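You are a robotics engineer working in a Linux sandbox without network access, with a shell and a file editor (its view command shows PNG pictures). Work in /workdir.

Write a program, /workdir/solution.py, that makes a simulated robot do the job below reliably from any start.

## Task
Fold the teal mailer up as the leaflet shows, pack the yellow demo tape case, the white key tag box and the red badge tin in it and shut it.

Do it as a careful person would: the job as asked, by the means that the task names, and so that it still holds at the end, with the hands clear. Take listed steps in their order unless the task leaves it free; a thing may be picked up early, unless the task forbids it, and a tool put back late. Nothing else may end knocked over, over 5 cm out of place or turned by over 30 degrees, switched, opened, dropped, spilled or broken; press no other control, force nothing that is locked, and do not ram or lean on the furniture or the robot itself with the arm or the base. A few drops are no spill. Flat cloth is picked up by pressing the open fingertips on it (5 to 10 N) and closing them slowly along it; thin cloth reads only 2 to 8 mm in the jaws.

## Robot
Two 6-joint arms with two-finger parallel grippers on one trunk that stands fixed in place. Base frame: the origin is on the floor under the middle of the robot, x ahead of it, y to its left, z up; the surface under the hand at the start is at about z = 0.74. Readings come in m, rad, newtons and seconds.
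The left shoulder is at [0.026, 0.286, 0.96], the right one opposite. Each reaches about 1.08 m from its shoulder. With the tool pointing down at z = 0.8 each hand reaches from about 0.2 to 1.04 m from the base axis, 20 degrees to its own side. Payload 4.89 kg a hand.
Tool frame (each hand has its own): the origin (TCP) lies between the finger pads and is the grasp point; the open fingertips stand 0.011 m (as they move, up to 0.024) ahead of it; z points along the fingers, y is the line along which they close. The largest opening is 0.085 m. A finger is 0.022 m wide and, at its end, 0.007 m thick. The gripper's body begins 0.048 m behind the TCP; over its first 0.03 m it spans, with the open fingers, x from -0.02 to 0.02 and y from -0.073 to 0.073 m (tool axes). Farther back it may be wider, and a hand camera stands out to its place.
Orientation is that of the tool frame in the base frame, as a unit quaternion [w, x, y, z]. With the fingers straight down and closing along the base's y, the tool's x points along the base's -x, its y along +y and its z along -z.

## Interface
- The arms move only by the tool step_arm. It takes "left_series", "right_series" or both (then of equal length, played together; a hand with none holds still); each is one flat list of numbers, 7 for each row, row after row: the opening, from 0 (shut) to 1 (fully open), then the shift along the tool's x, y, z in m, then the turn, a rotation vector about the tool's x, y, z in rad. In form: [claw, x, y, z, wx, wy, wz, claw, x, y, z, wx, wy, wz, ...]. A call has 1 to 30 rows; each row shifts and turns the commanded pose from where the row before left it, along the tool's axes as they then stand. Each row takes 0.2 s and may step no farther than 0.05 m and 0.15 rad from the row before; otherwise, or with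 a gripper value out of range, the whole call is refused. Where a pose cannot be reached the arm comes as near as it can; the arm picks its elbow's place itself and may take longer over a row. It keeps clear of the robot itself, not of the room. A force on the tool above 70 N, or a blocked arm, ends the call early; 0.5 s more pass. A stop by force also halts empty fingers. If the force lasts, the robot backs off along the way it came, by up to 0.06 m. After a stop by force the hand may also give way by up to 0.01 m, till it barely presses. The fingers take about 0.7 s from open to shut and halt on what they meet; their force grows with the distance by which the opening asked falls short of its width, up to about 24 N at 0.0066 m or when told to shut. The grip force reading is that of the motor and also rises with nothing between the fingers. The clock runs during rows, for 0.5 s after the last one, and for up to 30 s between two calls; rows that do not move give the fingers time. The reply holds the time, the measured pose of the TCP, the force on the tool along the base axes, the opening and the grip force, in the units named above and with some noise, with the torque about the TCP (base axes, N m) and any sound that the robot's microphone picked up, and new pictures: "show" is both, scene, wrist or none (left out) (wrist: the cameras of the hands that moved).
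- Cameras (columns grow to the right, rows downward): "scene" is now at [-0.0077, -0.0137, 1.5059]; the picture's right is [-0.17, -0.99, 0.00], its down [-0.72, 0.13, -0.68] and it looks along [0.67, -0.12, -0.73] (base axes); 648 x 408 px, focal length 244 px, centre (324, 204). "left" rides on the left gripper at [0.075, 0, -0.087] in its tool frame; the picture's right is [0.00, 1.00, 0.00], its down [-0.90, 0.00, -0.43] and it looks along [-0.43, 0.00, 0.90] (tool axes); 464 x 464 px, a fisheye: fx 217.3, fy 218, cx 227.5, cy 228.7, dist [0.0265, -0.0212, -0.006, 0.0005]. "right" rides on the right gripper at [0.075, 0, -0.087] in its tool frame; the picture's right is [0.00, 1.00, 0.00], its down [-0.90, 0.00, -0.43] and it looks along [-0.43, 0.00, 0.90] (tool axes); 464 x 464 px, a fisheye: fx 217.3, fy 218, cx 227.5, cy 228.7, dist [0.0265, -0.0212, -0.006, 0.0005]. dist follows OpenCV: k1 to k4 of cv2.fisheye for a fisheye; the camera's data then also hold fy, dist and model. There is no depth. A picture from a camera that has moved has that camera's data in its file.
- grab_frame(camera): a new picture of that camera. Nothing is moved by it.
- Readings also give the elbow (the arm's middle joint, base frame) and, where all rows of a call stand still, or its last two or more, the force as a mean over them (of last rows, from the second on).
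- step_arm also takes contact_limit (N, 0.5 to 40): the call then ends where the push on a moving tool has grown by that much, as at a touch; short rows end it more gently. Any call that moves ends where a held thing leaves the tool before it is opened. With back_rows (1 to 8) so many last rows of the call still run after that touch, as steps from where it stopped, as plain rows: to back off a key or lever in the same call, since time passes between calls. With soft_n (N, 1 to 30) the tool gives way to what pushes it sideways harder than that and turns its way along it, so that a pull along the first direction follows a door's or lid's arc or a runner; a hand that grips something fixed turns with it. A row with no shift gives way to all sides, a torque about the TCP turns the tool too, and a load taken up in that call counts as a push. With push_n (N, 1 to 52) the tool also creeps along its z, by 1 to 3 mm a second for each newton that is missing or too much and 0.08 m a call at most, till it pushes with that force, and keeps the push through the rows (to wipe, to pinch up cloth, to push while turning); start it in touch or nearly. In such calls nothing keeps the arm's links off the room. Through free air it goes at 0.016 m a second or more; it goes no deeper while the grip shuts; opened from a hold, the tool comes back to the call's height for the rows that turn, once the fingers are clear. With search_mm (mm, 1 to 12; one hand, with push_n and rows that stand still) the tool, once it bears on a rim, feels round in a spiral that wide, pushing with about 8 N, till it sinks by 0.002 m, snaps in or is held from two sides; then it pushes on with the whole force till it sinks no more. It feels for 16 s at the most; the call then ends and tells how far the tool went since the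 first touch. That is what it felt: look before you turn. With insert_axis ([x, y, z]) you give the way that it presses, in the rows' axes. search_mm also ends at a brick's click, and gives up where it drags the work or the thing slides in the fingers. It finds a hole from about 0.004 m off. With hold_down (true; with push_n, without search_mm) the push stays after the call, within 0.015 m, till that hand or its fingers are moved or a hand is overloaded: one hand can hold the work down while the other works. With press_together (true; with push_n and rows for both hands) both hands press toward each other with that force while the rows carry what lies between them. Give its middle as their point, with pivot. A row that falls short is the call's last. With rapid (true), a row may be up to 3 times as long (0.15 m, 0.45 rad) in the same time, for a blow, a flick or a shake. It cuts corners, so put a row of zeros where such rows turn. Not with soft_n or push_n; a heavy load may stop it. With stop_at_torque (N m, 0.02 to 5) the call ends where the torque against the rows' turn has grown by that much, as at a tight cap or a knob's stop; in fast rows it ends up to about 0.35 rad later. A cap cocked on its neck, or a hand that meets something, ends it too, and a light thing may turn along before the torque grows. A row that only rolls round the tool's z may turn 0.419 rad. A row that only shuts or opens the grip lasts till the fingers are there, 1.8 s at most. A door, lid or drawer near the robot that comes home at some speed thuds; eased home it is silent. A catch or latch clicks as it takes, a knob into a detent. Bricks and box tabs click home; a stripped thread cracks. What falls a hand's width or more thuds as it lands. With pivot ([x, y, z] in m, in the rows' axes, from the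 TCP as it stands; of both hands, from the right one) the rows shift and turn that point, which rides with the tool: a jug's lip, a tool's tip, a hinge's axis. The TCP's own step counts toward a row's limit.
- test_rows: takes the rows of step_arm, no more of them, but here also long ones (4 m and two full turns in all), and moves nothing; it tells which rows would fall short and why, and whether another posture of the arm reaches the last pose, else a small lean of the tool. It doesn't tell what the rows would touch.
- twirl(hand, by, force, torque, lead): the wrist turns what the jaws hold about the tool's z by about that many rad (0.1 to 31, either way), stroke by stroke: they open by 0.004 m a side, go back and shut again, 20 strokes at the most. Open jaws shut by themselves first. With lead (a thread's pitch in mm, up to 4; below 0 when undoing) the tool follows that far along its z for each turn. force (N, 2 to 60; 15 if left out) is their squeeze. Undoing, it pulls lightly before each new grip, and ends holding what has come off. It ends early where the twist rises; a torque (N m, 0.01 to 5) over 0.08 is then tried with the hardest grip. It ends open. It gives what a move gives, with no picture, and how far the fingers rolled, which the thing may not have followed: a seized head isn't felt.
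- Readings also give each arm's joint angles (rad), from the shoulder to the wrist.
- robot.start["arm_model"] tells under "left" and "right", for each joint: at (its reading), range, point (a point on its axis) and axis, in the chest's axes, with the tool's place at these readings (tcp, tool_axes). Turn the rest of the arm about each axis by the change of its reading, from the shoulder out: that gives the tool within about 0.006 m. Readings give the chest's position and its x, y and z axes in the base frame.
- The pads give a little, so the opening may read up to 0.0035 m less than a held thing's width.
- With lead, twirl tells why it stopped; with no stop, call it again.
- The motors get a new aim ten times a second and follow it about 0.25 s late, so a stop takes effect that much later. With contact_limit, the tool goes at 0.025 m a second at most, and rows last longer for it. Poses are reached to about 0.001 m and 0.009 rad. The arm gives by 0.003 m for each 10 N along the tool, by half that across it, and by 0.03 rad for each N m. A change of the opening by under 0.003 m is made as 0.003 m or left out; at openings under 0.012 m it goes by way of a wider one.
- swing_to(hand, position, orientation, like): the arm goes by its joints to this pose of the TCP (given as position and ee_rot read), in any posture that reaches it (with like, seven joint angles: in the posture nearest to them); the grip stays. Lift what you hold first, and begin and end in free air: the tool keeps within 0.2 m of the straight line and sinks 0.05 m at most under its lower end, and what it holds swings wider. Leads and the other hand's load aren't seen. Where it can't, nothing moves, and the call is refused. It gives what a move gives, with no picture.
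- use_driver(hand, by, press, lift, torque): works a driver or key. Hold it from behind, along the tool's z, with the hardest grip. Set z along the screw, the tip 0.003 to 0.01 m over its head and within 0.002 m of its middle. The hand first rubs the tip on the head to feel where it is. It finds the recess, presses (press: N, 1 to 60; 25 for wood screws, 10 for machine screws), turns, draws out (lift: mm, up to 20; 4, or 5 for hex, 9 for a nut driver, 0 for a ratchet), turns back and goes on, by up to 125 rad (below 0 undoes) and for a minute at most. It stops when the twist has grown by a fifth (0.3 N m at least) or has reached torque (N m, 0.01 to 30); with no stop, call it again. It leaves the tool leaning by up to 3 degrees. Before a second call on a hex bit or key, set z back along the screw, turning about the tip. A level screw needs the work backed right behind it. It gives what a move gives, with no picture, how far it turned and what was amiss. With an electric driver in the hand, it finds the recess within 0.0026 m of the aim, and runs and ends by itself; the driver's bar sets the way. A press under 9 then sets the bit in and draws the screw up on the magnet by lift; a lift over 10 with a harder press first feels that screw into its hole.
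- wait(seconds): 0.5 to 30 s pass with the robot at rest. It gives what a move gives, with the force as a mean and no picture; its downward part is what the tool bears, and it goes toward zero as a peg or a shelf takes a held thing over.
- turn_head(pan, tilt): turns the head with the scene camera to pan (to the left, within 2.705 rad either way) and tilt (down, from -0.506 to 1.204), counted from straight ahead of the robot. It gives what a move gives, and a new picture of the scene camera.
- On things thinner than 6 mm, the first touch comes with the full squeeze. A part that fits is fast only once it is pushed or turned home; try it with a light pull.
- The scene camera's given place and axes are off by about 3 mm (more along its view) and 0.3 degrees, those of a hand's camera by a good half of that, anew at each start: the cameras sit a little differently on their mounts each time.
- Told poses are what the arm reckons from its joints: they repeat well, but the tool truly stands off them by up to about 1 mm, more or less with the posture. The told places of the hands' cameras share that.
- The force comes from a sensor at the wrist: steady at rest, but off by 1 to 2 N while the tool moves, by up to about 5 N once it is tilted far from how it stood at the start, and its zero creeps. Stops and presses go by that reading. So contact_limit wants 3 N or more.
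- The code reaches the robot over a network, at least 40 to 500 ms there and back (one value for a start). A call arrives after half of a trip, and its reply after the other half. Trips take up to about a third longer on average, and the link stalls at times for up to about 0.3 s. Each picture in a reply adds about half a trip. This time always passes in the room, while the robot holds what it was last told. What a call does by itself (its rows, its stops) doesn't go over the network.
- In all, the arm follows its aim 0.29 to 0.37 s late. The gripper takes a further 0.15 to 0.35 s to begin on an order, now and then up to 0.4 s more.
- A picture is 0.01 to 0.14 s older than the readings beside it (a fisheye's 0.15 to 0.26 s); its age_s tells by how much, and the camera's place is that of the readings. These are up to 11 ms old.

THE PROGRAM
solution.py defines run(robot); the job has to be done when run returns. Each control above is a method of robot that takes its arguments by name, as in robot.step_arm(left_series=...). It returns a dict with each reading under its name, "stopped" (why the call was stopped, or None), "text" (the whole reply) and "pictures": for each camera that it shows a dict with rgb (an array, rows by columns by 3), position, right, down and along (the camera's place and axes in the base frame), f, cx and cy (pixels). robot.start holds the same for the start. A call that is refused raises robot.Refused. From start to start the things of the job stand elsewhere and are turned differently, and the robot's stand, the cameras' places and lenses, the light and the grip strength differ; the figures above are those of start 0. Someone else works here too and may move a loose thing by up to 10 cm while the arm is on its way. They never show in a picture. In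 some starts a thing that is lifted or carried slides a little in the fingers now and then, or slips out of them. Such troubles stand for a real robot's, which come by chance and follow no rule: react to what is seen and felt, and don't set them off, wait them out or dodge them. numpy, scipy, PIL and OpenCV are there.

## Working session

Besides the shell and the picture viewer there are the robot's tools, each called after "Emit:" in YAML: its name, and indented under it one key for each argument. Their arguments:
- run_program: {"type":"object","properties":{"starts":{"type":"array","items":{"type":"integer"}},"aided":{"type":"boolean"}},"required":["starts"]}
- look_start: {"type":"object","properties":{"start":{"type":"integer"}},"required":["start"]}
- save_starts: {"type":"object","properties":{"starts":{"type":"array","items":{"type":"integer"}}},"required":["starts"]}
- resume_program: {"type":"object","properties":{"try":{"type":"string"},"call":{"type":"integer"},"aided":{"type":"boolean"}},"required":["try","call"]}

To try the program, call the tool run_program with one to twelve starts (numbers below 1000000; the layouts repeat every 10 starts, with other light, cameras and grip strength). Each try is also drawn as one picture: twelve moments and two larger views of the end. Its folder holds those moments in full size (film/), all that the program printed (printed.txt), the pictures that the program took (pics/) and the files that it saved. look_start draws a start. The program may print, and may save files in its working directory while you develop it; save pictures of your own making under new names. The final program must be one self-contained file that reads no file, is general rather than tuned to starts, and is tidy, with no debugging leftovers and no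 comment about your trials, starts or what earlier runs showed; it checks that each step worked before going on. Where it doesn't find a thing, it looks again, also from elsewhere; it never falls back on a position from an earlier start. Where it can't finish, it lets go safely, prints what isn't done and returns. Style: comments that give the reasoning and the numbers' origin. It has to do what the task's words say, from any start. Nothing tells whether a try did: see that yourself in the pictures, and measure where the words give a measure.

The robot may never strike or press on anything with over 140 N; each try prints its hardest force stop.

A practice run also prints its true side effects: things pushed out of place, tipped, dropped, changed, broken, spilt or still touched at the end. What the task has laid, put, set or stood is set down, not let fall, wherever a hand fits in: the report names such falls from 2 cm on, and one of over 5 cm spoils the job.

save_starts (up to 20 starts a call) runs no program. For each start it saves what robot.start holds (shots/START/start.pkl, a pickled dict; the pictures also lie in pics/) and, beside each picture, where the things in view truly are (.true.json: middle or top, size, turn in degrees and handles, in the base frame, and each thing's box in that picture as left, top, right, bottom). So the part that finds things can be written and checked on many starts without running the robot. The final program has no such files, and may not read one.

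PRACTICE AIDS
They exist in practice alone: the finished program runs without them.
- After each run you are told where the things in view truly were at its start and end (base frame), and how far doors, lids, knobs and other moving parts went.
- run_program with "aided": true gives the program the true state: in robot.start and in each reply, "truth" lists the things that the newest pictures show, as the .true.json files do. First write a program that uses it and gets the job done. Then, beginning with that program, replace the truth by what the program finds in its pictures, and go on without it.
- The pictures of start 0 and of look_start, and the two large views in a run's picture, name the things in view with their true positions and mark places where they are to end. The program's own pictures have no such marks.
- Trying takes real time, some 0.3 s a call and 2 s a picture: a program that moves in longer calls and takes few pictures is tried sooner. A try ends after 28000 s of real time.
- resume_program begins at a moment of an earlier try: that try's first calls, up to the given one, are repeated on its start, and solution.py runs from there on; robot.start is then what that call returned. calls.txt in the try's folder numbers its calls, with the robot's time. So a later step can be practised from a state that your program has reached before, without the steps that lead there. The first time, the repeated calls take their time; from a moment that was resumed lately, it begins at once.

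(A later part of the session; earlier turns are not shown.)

```bash
cd /workdir && cat src/c_motion.py
```

```text
# ------------------------------------------------------------------------------------------------------ moving

OPEN = 85
UP, FRONT = vec(0, 0, 1), vec(0, -1, 0)


def tool(body, camera=FRONT):
    """Tool axes with the hand's body lying this way from its fingertips, and its camera toward that side."""
    z = -unit(body)
    x = unit(camera - z * (z @ camera))
    return np.stack([x, np.cross(z, x), z], 1)


def leaning(lean, azimuth=-90):
    """Tool axes with the camera at this azimuth from u and the body leaning toward it; the jaws stay level."""
    way = vec(cos(azimuth), sin(azimuth), 0)
    return tool(way * sin(lean) + UP * cos(lean), way)


def leaning_aside(lean, side):
    """Tool axes with the body leaning to the left (side -1) or right (1), and the camera toward the robot."""
    return tool((side * sin(lean), 0, cos(lean)))


def tip_ahead(gap):
    """How far the fingertips stand ahead of the TCP: they swing on links, from 11 mm when open to 24 mm."""
    return np.sqrt(57.5 ** 2 - (gap / 2 - 5.7) ** 2) - 33


@dataclass
class Pose:
    """The middle between the fingertips, the tool's axes and the width between the pads.

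    It is given in its own frame or, without one, in the frame that the hands are working in."""
    tip: np.ndarray
    axes: np.ndarray
    gap: float = 0
    frame: Frame = None

    def shifted(self, *by):
        return replace(self, tip=self.tip + vec(*by))

    def backed(self, by):
        return self.shifted(*(-by * self.axes[:, 2]))

    def opened(self, gap):
        return replace(self, gap=gap)

    def hull(self):
        """Points on the outside of the hand and its camera, in the pose's frame."""
        # Height over the fingertips, half width and half span of pads, links and body, from wrist pictures.
        height, width, span = np.array([
            (0, 11, self.gap / 2 + 7.5), (12, 12, self.gap / 2 + 7.5), (18, 12, self.gap / 2 + 13),
            (40, 12, self.gap / 2 + 15), (47, 13, self.gap / 2 + 30), (60, 20, self.gap / 2 + 31),
            (85, 30, self.gap / 8 + 60), (110, 39, 45), (200, 42, 42)]).T
        rings = [(0, h, np.interp(h, height, width), np.interp(h, height, span)) for h in range(0, 200, 5)]
        rings += [(67, h, 28, 22) for h in range(90, 150, 8)]
        points = np.vstack([densely([(x - a, -b, -h), (x + a, -b, -h), (x + a, b, -h), (x - a, b, -h)], 5)
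                            for x, h, a, b in rings])
        return self.tip + points @ self.axes.T


class Crease:
    """A crease of the mailer: a point on it, and the ways its panel runs at 0 and at 90 degrees."""

    def __init__(self, point, flat, raised):
        self.point, self.flat, self.raised = vec(*point), vec(*flat), vec(*raised)

    def push(self, angle, out, axes, along=(0, 0, 0), off=0):
        """The pose in which shut fingertips bear on the panel's outer face, `out` from the crease."""
        normal = self.flat * sin(angle) - self.raised * cos(angle)
        spot = self.point + along + out * (self.flat * cos(angle) + self.raised * sin(angle))
        # The fingertips' end is a rectangle of 22 by 15 mm, which touches with its nearest edge or corner.
        half, facing = vec(11, 7.5), normal @ axes[:, :2]
        inward = axes[:, :2] @ (half * np.clip(4 * facing, -1, 1))
        return Pose(spot + inward + normal * (CARD / 2 + off + half @ np.abs(facing) - inward @ normal), axes)


class Hand:
    """One gripper. The robot's rows are steps from the commanded pose, so that pose is kept here."""

    def __init__(self, arms, name):
        self.arms, self.name, self.side = arms, name, SIDES[name]
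        joint = arms.reply['arm_model'][name]['point'][0]
        self.first_axis = 1000 * (arms.reply['chest position'] + vec(*joint) @ arms.reply['chest axes'])[:2]
        self.gap = min(self.opening(), OPEN)
        self.gripping = self.pressing = False
        self.held = 0       # the width that the jaws read on what they hold
        self.tcp, self.axes = self.measured()

    def reading(self, name):
        return np.array(self.arms.reply[f'{self.name}_{name}'], float)

    def opening(self):
        return 1000 * float(self.reading('finger_gap'))

    def force(self):
        return self.reading('contact_force')

    def measured(self):
        return 1000 * self.reading('position'), Rotation.from_quat(np.roll(self.reading('ee_rot'), -1)).as_matrix()

    @property
    def pose(self):
        frame = self.arms.frame
        tip = frame.from_base(self.tcp + self.axes[:, 2] * tip_ahead(self.gap))
        return Pose(tip, frame.axes.T @ self.axes, self.gap)

    def aim(self, pose):
        """A pose as the TCP, the axes and the gap in the base frame. Jaws that grip keep their gap."""
        frame, gap = pose.frame or self.arms.frame, self.gap if self.gripping else pose.gap
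        axes = frame.axes @ pose.axes
        return frame.to_base(pose.tip) - axes[:, 2] * tip_ahead(gap), axes, gap

    def rows(self, aims, step):
        """The aims split into rows of at most `step` mm and 8 degrees, just within the robot's limit."""
        rows, tcp, axes = [], self.tcp, self.axes
        for next_tcp, next_axes, gap in aims:
            angle = np.degrees(Rotation.from_matrix(axes.T @ next_axes).magnitude())
            count = int(max(np.linalg.norm(next_tcp - tcp) / step, angle / 8) + 0.999) or 1
            rows += [(tcp + (next_tcp - tcp) * i / count, blend(axes, next_axes, i / count), gap)
                     for i in range(1, count + 1)]
            tcp, axes = next_tcp, next_axes
        return rows

    def series(self, rows):
        numbers, tcp, axes = [], self.tcp, self.axes
        for next_tcp, next_axes, gap in rows:
            numbers += [0 if self.gripping else gap / OPEN, *((next_tcp - tcp) @ axes / 1000),
                        *Rotation.from_matrix(axes.T @ next_axes).as_rotvec()]
            tcp, axes = next_tcp, next_axes
        return [float(number) for number in numbers]

    def go(self, *path, step=45, rest=0):
        self.arms.go({self: path}, step, rest)

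    def feel(self, pose, limit=4, step=2):
        """Goes slowly toward the pose; tells whether the hand met something on the way."""
        return self.arms.go({self: [pose]}, step, contact_limit=limit)

    def press(self, force):
        """Presses straight down, and keeps pressing while the other hand works."""
        still = self.series([(self.tcp, self.axes, self.gap)] * 6)
        self.arms.call('step_arm', **{f'{self.name}_series': still}, push_n=force, hold_down=True,
                       insert_axis=[float(x) for x in -UP @ self.axes])
        self.tcp, self.axes = self.measured()
        self.pressing = True

    def ease_off(self):
        """Lifts a pressing hand till it is free: only then is its measured pose the commanded one again."""
        for _ in range(5):
            if not self.pressing:
                break
            rows = [(self.tcp + UP * rise, self.axes, self.gap) for rise in (11, 22, 22)]
            self.arms.call('step_arm', **{f'{self.name}_series': self.series(rows)})
            self.tcp, self.axes = self.measured()
            self.pressing = bool(self.arms.reply['stopped']) or self.force()[2] > 4
        self.pressing = False

    def grip(self, width):
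        """Shuts the jaws on something of this width; tells whether that is what they have."""
        pose = self.pose
        self.gap, self.gripping = width, True
        self.go(pose, rest=4)
        # The pads' give makes the reading up to 3.5 mm short; on card it is true.
        if max(width / 2, width - 5) < self.opening() < width + 3:
            self.held = self.opening()
        return bool(self.held)

    def release(self, gap):
        pose = self.pose
        self.gripping, self.held = False, 0
        self.go(pose.opened(min(gap, OPEN)), rest=4)

    def reaches(self, *path):
        rows = self.rows([self.aim(pose) for pose in path], 300)
        test = self.arms.robot.test_rows(**{f'{self.name}_series': self.series(rows[-30:])})
        return 'every row is in reach' in test['text']


class Arms:
    """Both hands, with the frame that they work in and what the robot last told."""

    def __init__(self, robot):
        self.robot, self.reply, self.clicks = robot, robot.start, 0
        self.frame = Frame(0, 0, TABLE, -90)
        self.hands = self.left, self.right = Hand(self, 'left'), Hand(self, 'right')

    def other(self, hand):
        return self.left if hand is self.right else self.right

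    def call(self, control, **arguments):
        try:
            self.reply = getattr(self.robot, control)(**arguments)
        except self.robot.Refused as refusal:
            raise Trouble(f'the robot refused a move: {refusal}') from refusal
        self.clicks += ''.join(re.findall(r'heard:.*', self.reply['text'])).count('click')

    def wait(self, seconds):
        self.call('wait', seconds=seconds)

    def look(self, *hands):
        """New views from these hands, taken once they are at rest, as a picture is up to 0.26 s old."""
        self.wait(0.5)
        return [View(self.robot.grab_frame(camera=hand.name)['pictures'][hand.name]) for hand in hands]

    def go(self, paths, step=45, rest=0, **options):
        """Takes each hand through its poses, then rests for some rows. Tells whether a touch ended the move."""
        for hand in paths:
            hand.ease_off()
        plans = {hand: hand.rows([hand.aim(pose) for pose in path], step) for hand, path in paths.items()}
        for _ in range(20):
            length = max(map(len, plans.values()), default=0) + rest
            if not length:
                return False
            plans, rest = {hand: rows + rows[-1:] * (length - len(rows)) for hand, rows in plans.items()}, 0
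            self.call('step_arm', **{f'{hand.name}_series': hand.series(rows[:30]) for hand, rows in plans.items()},
                      **options)
            text, stopped = self.reply['text'], self.reply['stopped']
            touched, short = 'as much as was asked' in text, 'out of reach' in text
            done = int(re.search(r'row (\d+)', text)[1]) if stopped or short else min(length, 30)
            if (stopped or short) and not touched:
                self.wait(0.5)      # stopped at speed, the arm swings back to where it is now commanded
            for hand, rows in plans.items():
                hand.tcp, hand.axes, hand.gap = rows[done - 1]
                if stopped or short:
                    hand.tcp, hand.axes = hand.measured()
            self.check_holds(paths)
            if touched:
                return True
            if short and done == length:
                raise Trouble('a hand cannot reach its place')
            # A light thing that shifts against the fingers stops the call too; then the move goes on.
            if stopped and not short and 'left the tool' not in text:
                raise Trouble('a hand ran into something')
            # So it does after a row on the way that is out of reach, by cutting that corner.
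            onward = min(done + 2, length - 1) if short else done - bool(stopped)
            plans = {hand: hand.rows(rows[onward:], 45) for hand, rows in plans.items()}
        raise Trouble('the arms keep being stopped')

    def check_holds(self, moving):
        """A hand that only steadies the mailer may lose it without harm; it takes hold again before the next try."""
        for hand in self.hands:
            if hand.held and hand.opening() < max(hand.held / 2, hand.held - 6):
                hand.held = 0
                if hand in moving:
                    raise Slipped(f'the {hand.name} hand lost its hold')
```

```bash
cd /workdir && sed -n 1,400p src/d_job.py
```

```text
# ----------------------------------------------------------------------------------------------------- the job

HIGH = 280      # fingertips at this height clear the mailer with its lid up, which is 252 mm high
SURE = 0.6      # things that are where they are thought to be score 0.75 or more
WALL_GRIP = 9   # what the jaws read on a finished side wall: outer wall, ears and inner wall
SET_TIME = 6    # seconds in which an overbent crease takes its set; it then rests at 0.59 of the angle


def slanted(angle):
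    """The way along the lid or its flap, once that has turned forward from upright by this angle."""
    return vec(0, -sin(angle), cos(angle))


def outward(angle):
    """The outer normal of such a panel."""
    return vec(0, cos(angle), sin(angle))


class Job:
    """The steps of the job. The hands work in the mailer's frame, which each look at the mailer brings up to date."""

    def __init__(self, robot):
        self.arms = Arms(robot)
        self.hands = self.left, self.right = self.arms.hands
        self.edge = self.board = self.work_spot = None
        self.folds = {}
        self.last_seen = {}
        self.packed = {}                # each thing's offset from the mailer's frame, and its extent

    @property
    def frame(self):
        return self.arms.frame

    def steps(self):
        return [('find the mailer, the table edge and the order board', self.survey),
                ('draw the blank to the table edge', self.place_blank),
                ('fold up the back and front walls', self.fold_end_walls),
                ('fold in the ears', self.fold_ears),
                ('fold and lock the side walls', self.fold_side_walls),
                *((f'pack the {thing.name}', lambda thing=thing: self.pack(thing)) for thing in THINGS),
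                ('fold the wings and the flap of the lid', self.fold_lid_panels),
                ('shut the lid', self.shut_lid)]

    # ---- finding the mailer

    def overviews(self):
        """Views of the table from both hands, from one place after another."""
        for x, y in ((750, 0), (820, -100), (680, 100), (680, -100), (820, 100)):
            place = Frame(x, y, self.frame.origin[2], -90)
            self.arms.go({hand: [Pose(vec(180 * hand.side, 0, HIGH), tool(UP), OPEN, place)] for hand in self.hands})
            yield self.arms.look(*self.hands)

    def blank_in(self, views):
        """Takes over the flat blank's frame from these views, if they show it."""
        frame, _ = fit_mailer(views, search_blank(views, self.frame.origin[2]), {})
        if found := mailer_match(views, frame, {}) > 0.8:
            self.arms.frame = frame
        return found

    def find_blank(self):
        if not self.blank_in(self.arms.look(*self.hands)) and not any(map(self.blank_in, self.overviews())):
            raise Trouble('the flat blank is not to be seen')

    def survey(self):
        found, level = False, self.frame.origin[2]
        for views in self.overviews():
            found = self.blank_in(views) or found
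            first, second = (find_table_edge(view, level) for view in views)
            if first and second and abs(first.offset(second)[1]) < 15:
                self.edge = first.moved(*first.offset(second) / 2)
            area = Frame(*views[0].place[:2] + (80, 0), level + BOARD[2], -90)
            for thing in THINGS:
                certainty, lying = thing.search(views[:1], area, (250, 250))
                if certainty > SURE:
                    self.last_seen[thing] = lying
            if self.last_seen and not self.board:
                x, y, _ = np.median([lying.frame.origin for lying in self.last_seen.values()], 0)
                self.board = find_board(views[0], Frame(x, y, level, -90))
            if found and self.edge and self.board:
                break
        else:
            raise Trouble('one of them is not to be seen')
        # The front wall hangs over the edge, and the left panel, which reaches 244 mm out, stays 30 mm off the board.
        rightmost = self.edge.from_base(self.board.corners())[:, 0].max()
        self.work_spot = self.edge.moved(rightmost + 244 + 30, 38)

    def lookout(self, hand):
        """Beside the mailer and clear of it however it is folded, with the camera between front and back wall."""
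        return Pose(vec(215 * hand.side, 60, 160), tool((0.4 * hand.side, 0, 1)))

    def look_out(self, hands, further=0):
        self.arms.go({hand: [self.lookout(hand).backed(further)] for hand in hands})
        return self.arms.look(*hands)

    def inspect(self, *creases, hands=None):
        """Brings the mailer's frame, and the angles of these creases, up to date."""
        hands = hands or [hand for hand in self.hands if not hand.gripping]
        high = {'flap', 'left wing', 'right wing'} & set(creases)
        for further in (130, 0, 70) if high else (0, 130, 70):
            views = self.look_out(hands, further)
            if (self.mailer_in(views, self.frame, creases)
                    or self.mailer_in(views, search_mailer(views, self.frame, self.folds), creases)):
                return
        raise Trouble('the mailer is not where or as it should be')

    def mailer_in(self, views, near, creases):
        """Takes over the mailer's frame and folds from these views, if they show it near that frame."""
        for view, lying in itertools.product(views, self.contents(near)):
            view.disregard(lying)
        # The lid is the largest panel in view, so its lean is always fitted. Till the side walls are locked it
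        # leans with the back wall.
        loose = sorted({'lid' if 'lid' in self.folds else 'back wall', *creases})
        # Jaws that grip a wall have set the mailer's turn, and its place but for the way along that wall.
        free = next(((*(np.abs(hand.pose.axes[:2, 1]) < 0.5), 0) for hand in self.hands
                     if 0 < hand.held < WALL_GRIP + 3 and near is self.frame), (1, 1, 1))
        frame, folds = fit_mailer(views, near, self.folds, loose, free)
        if mailer_match(views, frame, folds) < 0.8:
            return False
        # Seen from both sides the mailer's place is good to 2 mm. From one side, where shift and turn look alike,
        # it is good to 8 mm, and only tells whether the mailer has moved.
        if len(views) > 1 or not self.frame.agrees(frame, 10, 4):
            self.arms.frame = frame
        self.folds = folds
        return True

    def fold(self, crease, rest, least, action):
        """Repeats the action till the crease, which should come to rest at `rest`, is seen at `least` or more."""
        for _ in range(3):
            action()
            self.folds[crease] = rest
            self.inspect(crease)
            if self.folds[crease] >= least:
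                return
        raise Trouble(f'the {crease} does not stay folded')

    # ---- the flat blank

    def place_blank(self):
        """Fingertips slip on the card, so the blank is drawn by the inner corners between its ears and side panels."""
        for _ in range(8):
            if self.frame.agrees(self.work_spot, 8, 2.5):
                return
            # With the tool nearly upright a hand reaches 935 mm from its arm's first axis.
            beyond = np.linalg.norm(self.frame.to_base((-162, 79, 0))[:2] - self.left.first_axis) - 935
            if beyond > 0:
                self.swing_blank(beyond)
            else:
                self.draw_blank()
            self.find_blank()
        raise Trouble('the blank does not come to its place')

    def blank_stayed(self, *hands):
        views = self.arms.look(*hands)
        frame, _ = fit_mailer(views, self.frame, {})
        return self.frame.agrees(frame, 7, 3) and mailer_match(views, frame, {}) > 0.8

    def swing_blank(self, beyond):
        """The right hand draws the far left corner toward its goal till the left hand can reach it."""
        hand, axes, hook = self.right, tool((0.04, -0.2, 1)), vec(-155, 72, 0)
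        clear = Pose(hook + (-7, 7, 0), axes)
        hand.go(clear.shifted(0, 0, 90), clear.shifted(0, 0, 20))
        if hand.feel(clear.shifted(0, 0, -15), 3.5) and self.blank_stayed(hand):
            hooked = Pose(hook + UP * (hand.pose.tip[2] - 0.5), axes)
            way = (self.frame.from_base(self.work_spot.to_base(hook)) - hook) * (1, 1, 0)
            way = unit(way) * min(1.3 * beyond + 20, np.linalg.norm(way) - 30)
            # The finger turns as the blank will, whose friction acts at a point (146, -15) from the corner
            # with a radius of gyration of 140 mm.
            swing = -np.degrees((146 * way[1] + 15 * way[0]) / (140 ** 2 + 146 ** 2 + 15 ** 2))
            drawn = Pose(hooked.tip + way, turn(swing) @ axes)
            hand.go(hooked, drawn, step=10)
            hand.go(drawn.shifted(*turn(swing) @ (-4, 4, 3)))
        hand.go(hand.pose.shifted(0, 0, 90), Pose(hand.pose.tip * (1, 1, 0) + (160, 20, 160), tool(UP)))

    def draw_blank(self):
        """Both hands draw the blank to its place; one that is too near is first pushed back by its front corners."""
        pull = all(self.work_spot.from_base(self.frame.to_base((u, 72, 0)))[1] > 72 for u in (-155, 155))
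        end, goal = (1, self.work_spot) if pull else (-1, self.work_spot.moved(0, 30))

        def corner(hand, clear, height, frame=None):
            axes = leaning(6 if hand is self.left else 0)   # the left hand has the longer way
            return Pose(vec(hand.side * (154.5 + clear), end * (72 + clear), height), axes, 0, frame)

        self.arms.go({hand: [corner(hand, 7, 110)] for hand in self.hands})
        planned = self.frame
        if not self.blank_in(self.arms.look(*self.hands)) or not planned.agrees(self.frame, 20, 5):
            return
        self.arms.go({hand: [corner(hand, 7, 20)] for hand in self.hands})
        touched = [hand.feel(corner(hand, 7, -15 if pull else -5), 3.5) for hand in self.hands]
        heights = {hand: hand.pose.tip[2] for hand in self.hands}
        if all(touched) and np.ptp(list(heights.values())) < 2.5:
            rise = np.mean(list(heights.values())) - 0.3    # the pads' edges touch before their middle
            self.arms.frame = self.frame.moved(0, 0, rise)
            heights = {hand: height - rise for hand, height in heights.items()}
        if self.blank_stayed(*self.hands):
            u, v, _, yaw = self.frame.offset(goal)
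            length = np.hypot(u, v) + 2.7 * abs(yaw)        # the corners stand 2.7 mm a degree from the middle
            # The turn is done early, and a bow to the right keeps the swinging panels off the board.
            way = [self.frame.moved(u * t + min(30, abs(yaw)) * sin(180 * t), v * t, 0, yaw * min(1, 1.3 * t))
                   for t in [0, 0, *np.linspace(0, 1, int(length / 7) + 2)]]
            self.arms.go({hand: [corner(hand, 0, heights[hand] - 0.5, frame) for frame in way]
                          for hand in self.hands}, rest=2)
            self.arms.frame = way[-1]
        self.arms.go({hand: [corner(hand, 5, heights[hand] + 2), corner(hand, 5, 110)] for hand in self.hands})

    # ---- front and back walls

    def pin(self, hand, u, v, axes, force):
        """Holds the flat card down with shut fingertips."""
        hand.go(Pose(vec(u, v, 20), axes))
        if not hand.feel(Pose(vec(u, v, -2), axes)):
            raise Trouble('there is no card to hold down')
        hand.press(force)

    def fold_end_walls(self):
        # A folded wall sags by 8 degrees in time, and the ear of a back wall that leans out jams the side wall.
        self.fold('back wall', 98, 92, self.raise_back_wall)
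        self.fold('front wall', 88, 76, self.raise_front_wall)

    def raise_back_wall(self):
        """The base is pinned while the wall comes up, then a side panel, to leave room for overbending."""
        left, right, crease = self.left, self.right, Crease((0, HALF_V, CARD / 2), (0, 1, 0), UP)
        low, steep = tool((0.9, -0.03, 0.43), UP), tool((0.45, 0.35, 0.82), vec(-1, 0, 0))
        on_base, on_side = tool((-0.25, -0.7, 1)), tool((-0.35, -0.1, 1), vec(-1, 0, 0))

        def lifting(angle, out=218, u=45):
            return crease.push(angle, out, blend(low, steep, (angle - 70) / 45), (u, 0, 0))

        def overbending(angle):
            # Past 135 degrees the finger slides toward the crease and so pushes straight down; friction holds that.
            return crease.push(angle, np.interp(angle, (118, 135, 160), (70, 64, 48)), steep, (-15, 0, 0))

        if self.folds.get('back wall', 0) < 25:
            # Pressing the overhanging front wall tips the far end up, and the right finger slips under the flap.
            self.place_blank()
            lever = Pose(vec(-20, -115, 14), tool((-0.25, -0.5, 1)))
            self.arms.go({left: [lever.shifted(0, 0, 96), lever],
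                          right: [Pose(vec(125, 280, 120), low), Pose(vec(110, 280, 18), low)]})
            left.go(lever.shifted(0, 0, -31), step=4, rest=2)
            right.go(Pose(vec(45, 280, 18), low), step=12)
            left.go(lever, step=5)
            left.go(lever.shifted(0, 15, 36), Pose(vec(10, -5, 45), on_base))
            self.pin(left, 10, -5, on_base, 32)
            right.go(*map(lifting, range(10, 121, 10)), step=15, rest=6)
            right.go(*map(lifting, range(110, 49, -10)), step=20)
            left.go(Pose(vec(-30, -30, 60), on_base))
        else:
            under = min(50, self.folds['back wall'] - 12)
            right.go(Pose(vec(260, 60, 140), low), lifting(under, u=230), lifting(under), lifting(50))
        left.go(Pose(vec(-192, -3, 45), on_side))
        self.pin(left, -190, -3, on_side, 38)
        right.go(*map(lifting, range(60, 101, 10)), lifting(108, 218, 40), lifting(114, 190, 30),
                 lifting(116, 130, 15), lifting(118, 70, -10), step=15)
        right.go(*map(overbending, (126, 135, 145, 158, 166, 174)), step=4, rest=3)     # the arm gives by 17 degrees
        self.arms.wait(SET_TIME + 1)
        right.go(*map(overbending, (160, 150, 145, 135, 125, 115)), Pose(vec(10, 90, 62), steep),
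                 Pose(vec(60, 140, 70), steep), step=8)
        right.go(Pose(vec(220, 130, 140), steep), step=20)
        right.go(Pose(vec(260, 60, 140), tool((0.35, 0, 1), vec(-1, -1, 0))))
        self.folds.update({f'{side} back ear': -40 for side in SIDES})     # the side panels have pushed them back

    def raise_front_wall(self):
        """As the back wall, but the finger comes from below the table's edge."""
        left, right, crease = self.left, self.right, Crease((-30, -HALF_V, CARD / 2), FRONT, UP)
        low, middle, steep = tool((-0.3, -0.65, 1)), tool((-0.3, -0.45, 1)), tool((-0.35, -0.25, 1))
        holding = tool((0.35, -0.12, 1))

        def lifting(angle):
            # While the wall is low it rests on the finger's back, so the tips stay below it.
            return crease.push(angle, 58, blend(low, middle, (angle - 40) / 50), off=max(0, 55 - angle) / 3.5)

        def overbending(angle):
            out = np.interp(angle, (90, 118, 135, 160), (58, 67, 63, 48))
            return crease.push(angle, out, blend(middle, steep, (angle - 90) / 50))

        self.arms.go({left: [Pose(vec(-100, -160, 90), low), Pose(vec(-35, -160, 40), low)],
                      right: [Pose(vec(215, -35, 120), holding), Pose(vec(70, -35, 30), holding)]})
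        self.pin(right, 58, -13, holding, 30)       # the hand's body passes just in front of the lid's wing
        left.go(Pose(vec(-35, -150, -22), low), Pose(vec(-35, -126, -24), low), step=15)
        left.go(*map(lifting, range(0, 96, 5)), step=8, rest=3)
        left.go(*map(lifting, range(90, 39, -10)), step=10)
        right.go(Pose(vec(60, -15, 25), holding), Pose(vec(190, -15, 25), holding))
        self.pin(right, 190, -3, holding, 38)
        left.go(*map(lifting, range(50, 91, 10)), step=8)
        left.go(*map(overbending, (100, 110, 118, 126, 135, 145, 158)), step=5, rest=2)
        self.arms.wait(SET_TIME + 1)
        left.go(*map(overbending, (150, 145, 135, 125, 110, 95, 80)), Pose(vec(-35, -115, 70), middle), step=8)
        left.go(Pose(vec(-60, -115, 120), middle))
        self.folds.update({f'{side} front ear': -11 for side in SIDES})

    # ---- holding the mailer by a wall

    def take_wall(self, hand, grasp, width, approach):
        """Has this hand hold the mailer, unless it does so already, and frees the other one for work."""
        if (other := self.arms.other(hand)).gripping:
            self.leave_wall(other)
        if hand.held:
            return
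        for attempt in range(3):
            if attempt or hand.gripping:
                self.leave_wall(hand)
            hand.go(*approach)
            if not hand.feel(grasp, 6, step=5) and hand.grip(width):
                self.inspect()
                return
        raise Trouble('a wall of the mailer cannot be gripped')

    def take_front_wall(self, hand):
        s = hand.side
        grasp = Pose(vec(33 * s, -HALF_V, 46), tool((0.3 * s, 0, 1), vec(s, 0, 0)), 42)
        self.take_wall(hand, grasp, CARD, (replace(grasp, tip=vec(200 * s, -45, 150)), grasp.shifted(42 * s, -3, 94),
                                           grasp.shifted(11 * s, -2, 40)))

    def take_side_wall(self, hand):
        """The body leans toward the robot, out of the way of the lid's wing."""
        s = hand.side
        grasp = Pose(vec(WALL_U * s, -30, 50), leaning(15), 28)
        self.take_wall(hand, grasp, WALL_GRIP, (grasp.shifted(110 * s, -20, 100), grasp.backed(50), grasp.backed(35)))

    def leave_wall(self, hand):
        hand.release(30)
        hand.go(hand.pose.backed(65), step=25)
        hand.go(replace(hand.pose, tip=vec(220 * hand.side, -35, 145)))
        self.inspect()

    def slide_mailer(self, holder, goal):
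        for _ in range(3):
            self.take_front_wall(holder)
            grasp, step = holder.pose, 8 / max(8, *np.abs(self.frame.offset(goal)))
            way = [self.frame.moved(*self.frame.offset(goal) * (t, t, 0, t)) for t in (*np.arange(0, 1, step), 1)]
            try:
                holder.go(*(replace(grasp, frame=frame) for frame in way), rest=2)
            except Slipped:
                self.arms.frame = self.frame.moved(*(holder.pose.tip - grasp.tip)[:2])
            else:
                self.arms.frame = way[-1]
                return
        raise Trouble('the mailer keeps slipping out of the fingers')

    # ---- ears and side walls

    def fold_ears(self):
        """Ears on the gripped wall sag by 16 degrees, and one that sticks out wedges on the rising side wall."""
        for hand in (self.right, self.left):
            self.fold(f'{hand.name} front ear', 98, 75, lambda: self.overbend_ear(hand, -1, -36, 168))
            self.fold(f'{hand.name} back ear', 87, 70, lambda: self.overbend_ear(hand, 1, -62, 152))

    def overbend_ear(self, hand, end, start, utmost):
        """The finger works 15 mm up the ear, where its push does not bend the wall."""
        self.take_front_wall(self.arms.other(hand))
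        s = hand.side
        crease = Crease((90.5 * s, HALF_V * end, CARD / 2), (s, 0, 0), (0, -end, 0))

        def axes(angle):
            """The hand comes to lean away from the ear's wall, and at the back from the lid's wing too."""
            return tool((s, (0.15 if end < 0 else -0.3) * np.clip(angle / 90, 0, 1), 0.95))

        def at(angle, off=0):
            return crease.push(angle, 44, axes(angle), 15 * UP, off)

        behind = at(start, 8)
        hand.go(Pose(vec(215 * s, 0, 110), axes(0)), Pose(vec(200 * s, behind.tip[1] + 15 * end, 80), axes(0)),
                behind.shifted(10 * s, 15 * end, 0), behind)
        hand.go(*map(at, np.linspace(start, utmost, 14)), step=8)
        self.arms.wait(SET_TIME)
        hand.go(*map(at, np.linspace(utmost, 77, 6)), Pose(vec(150 * s, 15 * end, 50), axes(77)), step=12)

    def fold_side_walls(self):
        for hand in self.hands:
            self.lock_side_wall(hand)
        # The mailer goes fully onto the table, to where the left hand reaches into it and the right one has room.
        x, y, z = self.work_spot.origin
        self.slide_mailer(self.left, Frame(x + 60, y, z, self.work_spot.yaw))
        self.slide_mailer(self.left, Frame(max(x + 60, 685), max(y, -200), z, self.work_spot.yaw))
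        self.leave_wall(self.left)

    def lock_side_wall(self, hand):
        """Rolls the side panel over the ears and squeezes it; a press on its top then clicks its tabs home."""
        creases = [f'{hand.name} {part}' for part in ('outer wall', 'wall top', 'inner wall')]
        above, clicks = Pose(vec(WALL_U * hand.side, 0, 92), tool(UP), 40), self.arms.clicks
        for _ in range(4):
            # With 18 mm of table left before the middle, a finger gets under the front third of the side panels.
            self.slide_mailer(self.arms.other(hand), self.work_spot.moved(0, -20))
            outer = self.folds.get(creases[0], 0)
            if outer < 75:
                self.roll_side_wall(hand, flat=outer < 30)
            else:
                hand.go(above.shifted(110 * hand.side, 0, 40), above)
                hand.go(above.shifted(0, 0, -73), step=8)
            hand.grip(WALL_GRIP)
            hand.release(40)
            hand.go(above)
            # A panel that has not caught has dropped back, or has sprung half open.
            views = self.look_out([hand])
            self.folds = max(({**self.folds, **dict(zip(creases, angles))}
                              for angles in ((10, 15, 0), (45, 38, 68), (90, 90, 90))),
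                             key=lambda folds: mailer_score(views, self.frame, folds))
            if self.folds[creases[0]] == 90:
                self.press_side_wall(hand)
                if self.arms.clicks >= clicks + 2:
```

```bash
cd /workdir && sed -n 400,800p src/d_job.py
```

```text
                if self.arms.clicks >= clicks + 2:
                    # The locked wall clamps the ears, and they square up the end walls.
                    self.folds.update({'front wall': 90, 'back wall': 89, 'lid': 0})
                    return
        raise Trouble(f'the {hand.name} side wall does not click home')

    def press_side_wall(self, hand):
        """Leaning inward, the fingertips bear on the inner wall, whose tabs have to go down."""
        s = hand.side
        on_top = Pose(vec(88.5 * s, 0, 88), leaning_aside(8, -s))
        hand.go(Pose(vec(200 * s, 0, 140), tool(UP)), on_top.shifted(0, 0, 25), on_top, rest=3)
        if hand.feel(on_top.shifted(0, 0, -18)):
            hand.press(20)
        hand.go(on_top.shifted(0, 0, 25), Pose(vec(200 * s, 0, 140), tool(UP)))

    def roll_side_wall(self, hand, flat):
        """Ends with the jaws astride the wall, deep in the mailer and nearly shut."""
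        s = hand.side
        crease = Crease((HALF_U * s, 0, CARD / 2), (s, 0, 0), UP)

        def axes(lean):
            return leaning_aside(lean, s)

        def lifting(angle):
            # The panel bows at its top crease while it pushes the ears in, so midway the finger stays further in.
            out = np.interp(angle, (10, 40, 70, 90), (133, 118, 118, 130))
            return crease.push(angle, out, axes(52 - 0.08 * angle), (0, np.clip(angle - 65, -45, 0), 0))

        def finger(u, w, lean, gap):
            """The pose with the inner finger's pad at (u, w)."""
            return Pose(vec(s * (u + gap / 2 * cos(lean)), 0, w - gap / 2 * sin(lean)), axes(lean), gap)

        if flat:
            under = (275, -55, 60), (262, -55, -24), (230, -52, -24)
            hand.go(*(Pose(vec(s * u, v, w), axes(52)) for u, v, w in under), step=25)
            hand.go(*map(lifting, range(0, 91, 10)), step=10)
            hand.go(finger(82, 132, 45, 0), finger(68, 125, 42, 0), finger(52, 112, 38, 0), step=8)
            # The jaws open about the inner finger, so that the outer one comes to stand behind the outer wall.
            hand.go(*(finger(52, 112, 38, gap) for gap in (15, 30, 45, 60, 68)), step=8, rest=2)
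        else:
            hand.go(finger(170, 150, 45, 76), finger(135, 85, 45, 76))
            hand.go(finger(95, 105, 45, 76), finger(52, 112, 38, 68), step=8)
        hand.go(finger(39, 94, 30, 68), finger(34, 74, 20, 68), step=6)
        hand.go(finger(33, 59, 12, 66), finger(37, 45, 5, 60), finger(41, 38, 0, 56), step=5)
        # The inner finger follows the inner wall's lower edge down and outward, the outer one keeps its place.
        down = (52, 33), (48, 28), (44, 24), (40, 20), (36, 17), (33, 15)
        hand.go(*(finger(97 - gap, w, 0, gap) for gap, w in down), rest=2)
        home = (28, 16), (24, 18), (20, 20), (16, 20), (12, 19)
        hand.go(*(finger(96 - gap, w, 0, gap) for gap, w in home for _ in range(3)))

    # ---- packing

    def contents(self, frame=None):
        return [Lying((frame or self.frame).moved(*offset), size) for offset, size in self.packed.values()]

    def walls(self):
        """The open mailer as solids: its four walls, the lid with its wings, and the flap."""
        parts = [(0, -HALF_V, (187, 3, 74)), (-WALL_U, 0, (12, 118, 74)), (WALL_U, 0, (12, 118, 74)),
                 (0, HALF_V + 3, (187, 9, 74)), (0, HALF_V + 3, (160, 9, 252))]
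        return [Lying(self.frame.moved(u, v), size) for u, v, size in parts] + [
            Lying(self.frame.moved(0, HALF_V + 3, 76), (288, 9, 105))]

    def holds(self, frame):
        """Whether a place lies within the mailer's walls."""
        return Lying(self.frame, (170, 118, 0)).covers(frame.origin)

    def level_under(self, point):
        supports = [Lying(self.frame, (170, 118, CARD)), self.board, *self.contents()]
        return max([self.frame.origin[2]] + [lying.top() for lying in supports if lying.covers(point)])

    def look_inside(self):
        """Views into the mailer from its left, where neither the lid nor the standing case is in the way."""
        hand, views = self.left, []
        beside = Pose(vec(-220, -15, 150), leaning(15, 180))
        if hand.pose.tip[0] < -150:
            hand.go(beside)
        for u in (-20, 30):
            hand.go(replace(beside, tip=vec(u, -12, 105)))
            views += self.arms.look(hand)
        hand.go(beside)
        return views

    def look_at(self, area):
        """One slanting view cannot tell a standing case from one that lies flat; a second from above can."""
        hand, views = self.left, []
        hand.go(hand.pose.shifted(0, 0, max(0, HIGH - 40 - hand.pose.tip[2])))
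        for aside in ((-110, -110 if area.origin[1] > 50 else 110), (0, 0)):
            away = area.origin[:2] + aside - hand.first_axis
            post = hand.first_axis + unit(away) * min(np.linalg.norm(away), 820)    # its reach at this height
            hand.go(Pose(HIGH * UP, tool(UP), OPEN, Frame(*post, area.origin[2], -90)))
            views += self.arms.look(hand)
        return views

    def find(self, thing):
        """Looks for a thing where it was last seen, then in and round the mailer and the board."""
        places = [self.last_seen[thing].frame] if thing in self.last_seen else []
        places += [self.board.frame, *(self.frame.moved(u, v) for u, v in ((0, 0), (-170, -70), (-170, 170), (170, 0))),
                   *(self.board.frame.moved(u, v) for u, v in ((0, -190), (-150, 0)))]
        for place in places:
            if self.holds(place):
                views = self.look_inside()
                areas = [self.frame.moved(0, 0, CARD)] + [lying.frame.moved(0, 0, lying.size[2])
                                                          for lying in self.contents() if lying.size[2] < 30]
            else:
                areas = [Frame(*place.origin[:2], self.level_under(place.origin), -90)]
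                views = self.look_at(areas[0])
            certainty, lying = best_of(thing.search(views, area, (170, 170)) for area in areas)
            if certainty > SURE:
                # Seen from the camera, the thing slides along the line of sight as its level is put right.
                seen = lying.frame.origin
                sight = seen - views[-1].place
                spot = seen + sight * (self.level_under(seen) - seen[2]) / sight[2]
                self.last_seen[thing] = Lying(Frame(*spot, lying.frame.yaw), lying.size)
                return views
        raise Trouble('it is not to be seen')

    def grasps(self, lying):
        """The ways to take a thing, each as the thing turned so that the jaws close along its u, and the pose.

        The jaws' links, 145 mm across when wide open, fit into the mailer only lengthwise. So the key box is taken
        by its length, which leaves the front of the mailer to the case."""
        (length, width, height), turned = lying.size, self.frame.offset(lying.frame)[3]
        if length == width:
            size, yaws = lying.size, np.arange(-120, 90, 30)
        elif length < OPEN - 8:
            size, yaws = lying.size, turned + vec(0, 180)
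        else:
            size, yaws = (width, length, height), turned + vec(90, -90)
        # Leaning gives reach, and keeps the hand's body off the upright lid.
        for lean, yaw in itertools.product((16, 28) if size[0] < 30 else (8,), sorted(wrap(yaws, -180), key=abs)):
            if -150 < yaw < 85:     # from beyond these the wrist's travel would not last to the mailer
                frame = Frame(*lying.frame.origin, self.frame.yaw + yaw)
                gap = min(OPEN, size[0] + (12 if self.holds(frame) else 24))
                yield Lying(frame, size), Pose(vec(0, 0, max(4, height - 20)), leaning(lean), gap, frame)

    @staticmethod
    def clearance(pose, solids):
        points = pose.frame.to_base(pose.hull())
        return min((solid.distance(points) for solid in solids), default=np.inf)

    def choose_grasp(self, thing):
        """The thing as it would be held and the grasp with the most room, or None if the hand cannot get at it."""
        others = [lying for other, lying in self.last_seen.items() if other is not thing and other not in self.packed]
        solids, most, best = self.walls() + self.contents() + others, 0, None
        for held, grasp in self.grasps(self.last_seen[thing]):
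            room = min(10, *(self.clearance(grasp.backed(by), solids) for by in (0, 50, 100)))
            if room > most and self.left.reaches(grasp.backed(100), grasp):
                most, best = room, (held, grasp)
        return best

    def choose_spot(self, held, grasp):
        """Where to set a thing down, as an offset from the mailer's frame.

        The case stands along the front, short of where the flap comes down; the flat things are stacked behind it.
        A case that has fallen flat goes in lengthwise, against the back wall."""
        width, length, height = held.size
        yaw, depth = (-90, width) if width < 30 else (0, length)
        wish = -28 if width < 30 else 19
        places = range(round(depth / 2) - 46, 54 - round(depth / 2)) or [5]
        for v in sorted(places, key=lambda v: abs(v - wish)):
            spot = Lying(self.frame.moved(0, v, CARD, yaw), held.size)
            under = max((other for other in self.contents() if spot.overlaps(other)), key=Lying.top, default=None)
            floor = under.top() - self.frame.origin[2] if under else CARD
            hand = replace(grasp, gap=width + 9, frame=self.frame.moved(0, v, floor, yaw))
            if (floor + height < LID_HINGE and (not under or under.covers(spot.frame.origin, -4))
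                    and self.clearance(hand, self.contents()) > 2):
                return vec(0, v, floor, yaw)
        raise Trouble('there is no room for it in the mailer')

    def pack(self, thing):
        """A thing that slips is found and taken again; if it fell into the mailer, only where the hand fits in."""
        hand = self.left
        for _ in range(6):
            views = self.find(thing)
            self.watch_mailer()
            if not (choice := self.choose_grasp(thing)):
                if self.holds(self.last_seen[thing].frame):
                    break
                raise Trouble('the hand cannot get at it')
            try:
                if (taken := self.pick_up(thing, views, *choice)) and self.put_in(thing, *taken):
                    break
            except Slipped:
                self.last_seen[thing] = replace(self.last_seen[thing], frame=self.frame.moved(*hand.pose.tip[:2]))
                hand.gripping = False
                hand.go(hand.pose.opened(0).backed(80))
        else:
            raise Trouble('it keeps getting away')
        self.packed[thing] = self.frame.offset(self.last_seen[thing].frame), self.last_seen[thing].size

    def pick_up(self, thing, views, held, grasp):
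        """Returns the thing as held and the grasp, or None if it was not there to be taken."""
        hand, near = self.left, grasp.backed(95 - grasp.tip[2] / 2)
        hand.go(near.shifted(0, 0, HIGH - 40 - near.tip[2]), near)
        if not self.holds(held.frame):
            certainty, self.last_seen[thing] = thing.refine(views + self.arms.look(hand), self.last_seen[thing])
            if certainty < SURE or not (choice := self.choose_grasp(thing)):
                return None
            held, grasp = choice
        hand.go(grasp.backed(held.size[2] - grasp.tip[2] + 15), step=20)
        if hand.feel(grasp, 5, step=5):
            # Just short of the goal it is the support that was met; higher up, the thing itself.
            short = held.frame.from_base(self.frame.to_base(hand.pose.tip))[2] - grasp.tip[2]
            hand.go(hand.pose.backed(3))
            if short > 8:
                hand.go(hand.pose.backed(80))
                return None
        if hand.grip(held.size[0]):
            return held, grasp
        hand.release(grasp.gap)
        hand.go(hand.pose.backed(80))
        return None

    def watch_mailer(self):
        """The idle right hand keeps track of the mailer, which nothing holds during packing."""
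        self.inspect(hands=[self.right])

    def put_in(self, thing, held, grasp):
        hand, own, offset = self.left, self.last_seen[thing].size, self.choose_spot(held, grasp)
        u, v, floor, yaw = offset

        def carrying(u, v, bottom):
            return replace(grasp, frame=self.frame.moved(u, v, bottom, yaw))

        # The way leads round the lid's left wing, with the thing 25 mm above the walls.
        hand.go(hand.pose.shifted(0, 0, 40), step=20)
        way = [hand.pose.shifted(0, 0, 60 - self.frame.offset(held.frame)[2])]
        if not self.holds(held.frame):
            aside = min(-240, way[0].tip[0])
            way += [replace(way[0], tip=vec(aside, *way[0].tip[1:])), carrying(aside, -15, 100)]
        hand.go(*way, step=30)
        self.watch_mailer()
        hand.go(carrying(u, min(v, 0) - 5 * (v > 0), 100), step=30)
        self.watch_mailer()
        hand.go(carrying(u, v - 4 * (v > 10), 88), step=12, rest=1)
        if not hand.feel(carrying(u, v, floor + 12), 5, step=5):
            hand.feel(carrying(u, v, floor - 8), 3)
        bottom = hand.pose.tip[2] - grasp.tip[2]
        if bottom + held.size[2] > LID_HINGE + 4:
            raise Trouble('it does not go down into the mailer')
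        hand.release(held.size[0] + 9)
        hand.go(hand.pose.backed(100 - 0.6 * grasp.tip[2]), step=15)
        self.last_seen[thing] = Lying(self.frame.moved(u, v, floor, yaw + 90 * (own != held.size)), own)
        certainty, self.last_seen[thing] = thing.refine(self.look_inside(), self.last_seen[thing])
        return certainty > SURE

    # ---- the lid

    def fold_lid_panels(self):
        self.left.go(self.lookout(self.left).shifted(0, 0, 30))
        self.inspect()
        for hand in self.hands:
            self.fold(f'{hand.name} wing', 88, 72, lambda: self.overbend_wing(hand))
        self.fold('flap', 40, 24, self.bend_flap)
        self.leave_wall(self.left)

    def overbend_wing(self, hand):
        self.take_side_wall(self.arms.other(hand))
        s = hand.side
        crease, axes = Crease((82 * s, HALF_V, 118), (s, 0, 0), FRONT), leaning_aside(60, s)

        def at(angle, off=0):
            return crease.push(angle, 45, axes, off=off)

        behind = at(-5, 8)
        hand.go(Pose(vec(230 * s, 0, 150), axes), Pose(vec(210 * s, behind.tip[1], 140), axes), behind)
        hand.go(*map(at, (0, 15, 30)), step=6)
        hand.go(*map(at, (*range(45, 151, 15), 158)), step=8, rest=2)
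        self.arms.wait(SET_TIME)
        hand.go(*map(at, range(143, 70, -15)), Pose(vec(150 * s, 10, 130), axes), step=10)

    @staticmethod
    def flap_crease(lid):
        return vec(0, HALF_V, LID_HINGE) + LID_DEPTH * slanted(lid)

    def bend_flap(self):
        """The flap is bent only so far that it rests at 40 degrees: its spring is what keeps the lid shut."""
        self.take_side_wall(self.left)
        hand, angle = self.right, max(0, self.folds.get('flap', 0))

        def at(angle, out=42, gap=38):
            place = self.flap_crease(0) + out * slanted(angle) + (40, 0, 0)
            return Pose(place, tool(slanted(angle), vec(1, 0, 0)), gap)

        hand.go(replace(at(0), tip=vec(200, -20, 290)), at(angle, 105))
        hand.go(at(angle), step=15)
        if hand.grip(CARD):
            with contextlib.suppress(Slipped):      # the look that follows tells how far the flap has come
                hand.go(*map(at, np.linspace(angle, 80, 17)), rest=1)
                self.arms.wait(5)
                hand.go(*map(at, range(75, 39, -5)))
        hand.release(30)
        hand.go(hand.pose.backed(58), step=15)
        hand.go(replace(hand.pose, tip=vec(200, -30, 270)))

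    def square_up(self):
        """The flap has only 9 mm to spare on either side, so two fingers push the mailer to a place known exactly."""
        wall, push = Crease((0, -HALF_V, CARD / 2), FRONT, UP), 6

        def at(hand, off):
            return wall.push(90, 18, tool((0.45 * hand.side, -0.2, 1)), (70 * hand.side, 0, 0), off)

        self.arms.go({hand: [at(hand, 14).shifted(120 * hand.side, 0, 130), at(hand, 14).backed(70), at(hand, 14)]
                      for hand in self.hands})
        self.arms.go({hand: [at(hand, -push)] for hand in self.hands}, step=3, rest=3)
        self.arms.frame = self.frame.moved(0, push)
        self.arms.go({hand: [at(hand, 14), at(hand, 14).backed(70), at(hand, 14).shifted(120 * hand.side, 0, 130)]
                      for hand in self.hands})

    def shut_lid(self):
        """Open jaws astride the corner of lid and flap hold the flap tucked in and swing the lid down.

        Their pushes on the two panels balance, so the mailer needs no holding."""
        hand, camera = self.right, vec(1, 0, 0)

        def astride(lid, flap, lean=0, slack=0):
            """The near finger on the flap, but 8 mm over the front wall, and the far finger `slack` off the lid."""
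            jaws, on_lid, on_flap, corner = outward(lean), outward(lid), outward(lid + flap), self.flap_crease(lid)
            near = (corner + min(45, corner[2] - 82) * slanted(lid + flap)
                    + on_flap * (CARD / 2 + 7.5 * max(0, jaws @ on_flap)))
            gap = min(70, ((corner - near) @ on_lid + CARD / 2) / (jaws @ on_lid) + slack)
            return Pose(near + jaws * gap / 2, tool(slanted(lean), camera), gap)

        def by_far_finger(place, gap=78):
            return Pose(place - outward(12) * gap / 2, tool(slanted(12), camera), gap)

        start = astride(0, 40, slack=14).shifted(0, 0, 25)
        for _ in range(3):
            self.square_up()
            squared = self.frame
            hand.go(replace(start, tip=vec(200, -20, 290)), start.shifted(0, -20, 50))
            self.inspect(hands=[self.left])
            if self.frame is squared:
                break
            self.inspect()
        # The lid gives by some degrees as the flap is bent under it, far enough to pass inside the front wall.
        hand.go(start)
        hand.go(*(astride(np.interp(flap, (40, 50, 70), (2, 5, 8)), flap, slack=14) for flap in range(40, 111, 10)),
                astride(9, 113, slack=6), astride(10, 113), step=6, rest=3)
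        # The flap's tip enters the mailer at 55 degrees. The hand then rocks back, till the tip is 25 mm deep.
        hand.go(*(astride(lid, np.interp(lid, (64, 74), (113, 106)), np.interp(lid, (25, 60, 74), (0, 25, 12)))
                  for lid in range(14, 75, 3)), step=4, rest=1)
        # The near finger leaves the flap to the front wall, and the far one takes the lid down.
        far = hand.pose.tip + outward(12) * hand.gap / 2
        hand.go(*(by_far_finger(far, gap) for gap in np.linspace(hand.gap, 78, 6)), rest=2)
        hand.feel(by_far_finger(vec(0, far[1], 77)), 20, step=4)
        hand.go(hand.pose.shifted(0, 0, 130), step=15)
        self.folds['flap'] = 90
        self.fold('lid', 89, 84, self.press_lid)

    def press_lid(self):
        hand, on_lid = self.right, Pose(vec(0, -40, 92), tool(UP))
        hand.go(on_lid.shifted(0, 0, 100))
        if not hand.feel(on_lid, 10, step=5):
            hand.feel(on_lid.shifted(0, 0, -24), 10)
        height = hand.pose.tip[2]
        self.arms.wait(SET_TIME)
        hand.go(hand.pose.shifted(0, 0, 16), step=4)
        hand.go(on_lid.shifted(0, 0, 100))
        # The shut lid is felt at 75.5 mm; a wing or the flap caught on something would hold it higher.
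        if height > 80:
            raise Trouble('something holds the lid up')

    def let_go(self):
        """Sets down what is carried, lets go of what is held and takes the hands clear."""
        for hand in self.hands:
            try:
                if hand.held > 12:
                    hand.feel(hand.pose.shifted(0, 0, -hand.pose.tip[2]), step=5)
                if hand.gripping:
                    hand.release(hand.gap + 15)
                hand.go(hand.pose.backed(70), step=15)
                hand.go(hand.pose.shifted(0, 0, max(0, HIGH - 60 - hand.pose.tip[2])))
            except Trouble as trouble:
                print(f'The {hand.name} hand stays where it is: {trouble}.')


def run(robot):
    job = Job(robot)
    steps = job.steps()
    for number, (name, step) in enumerate(steps):
        try:
            step()
        except Trouble as trouble:
            print(f'Could not {name}: {trouble}.')
            print('Not done:', '; '.join(name for name, _ in steps[number:]))
            job.let_go()
            return
    print('The mailer is folded, packed and shut.')
```

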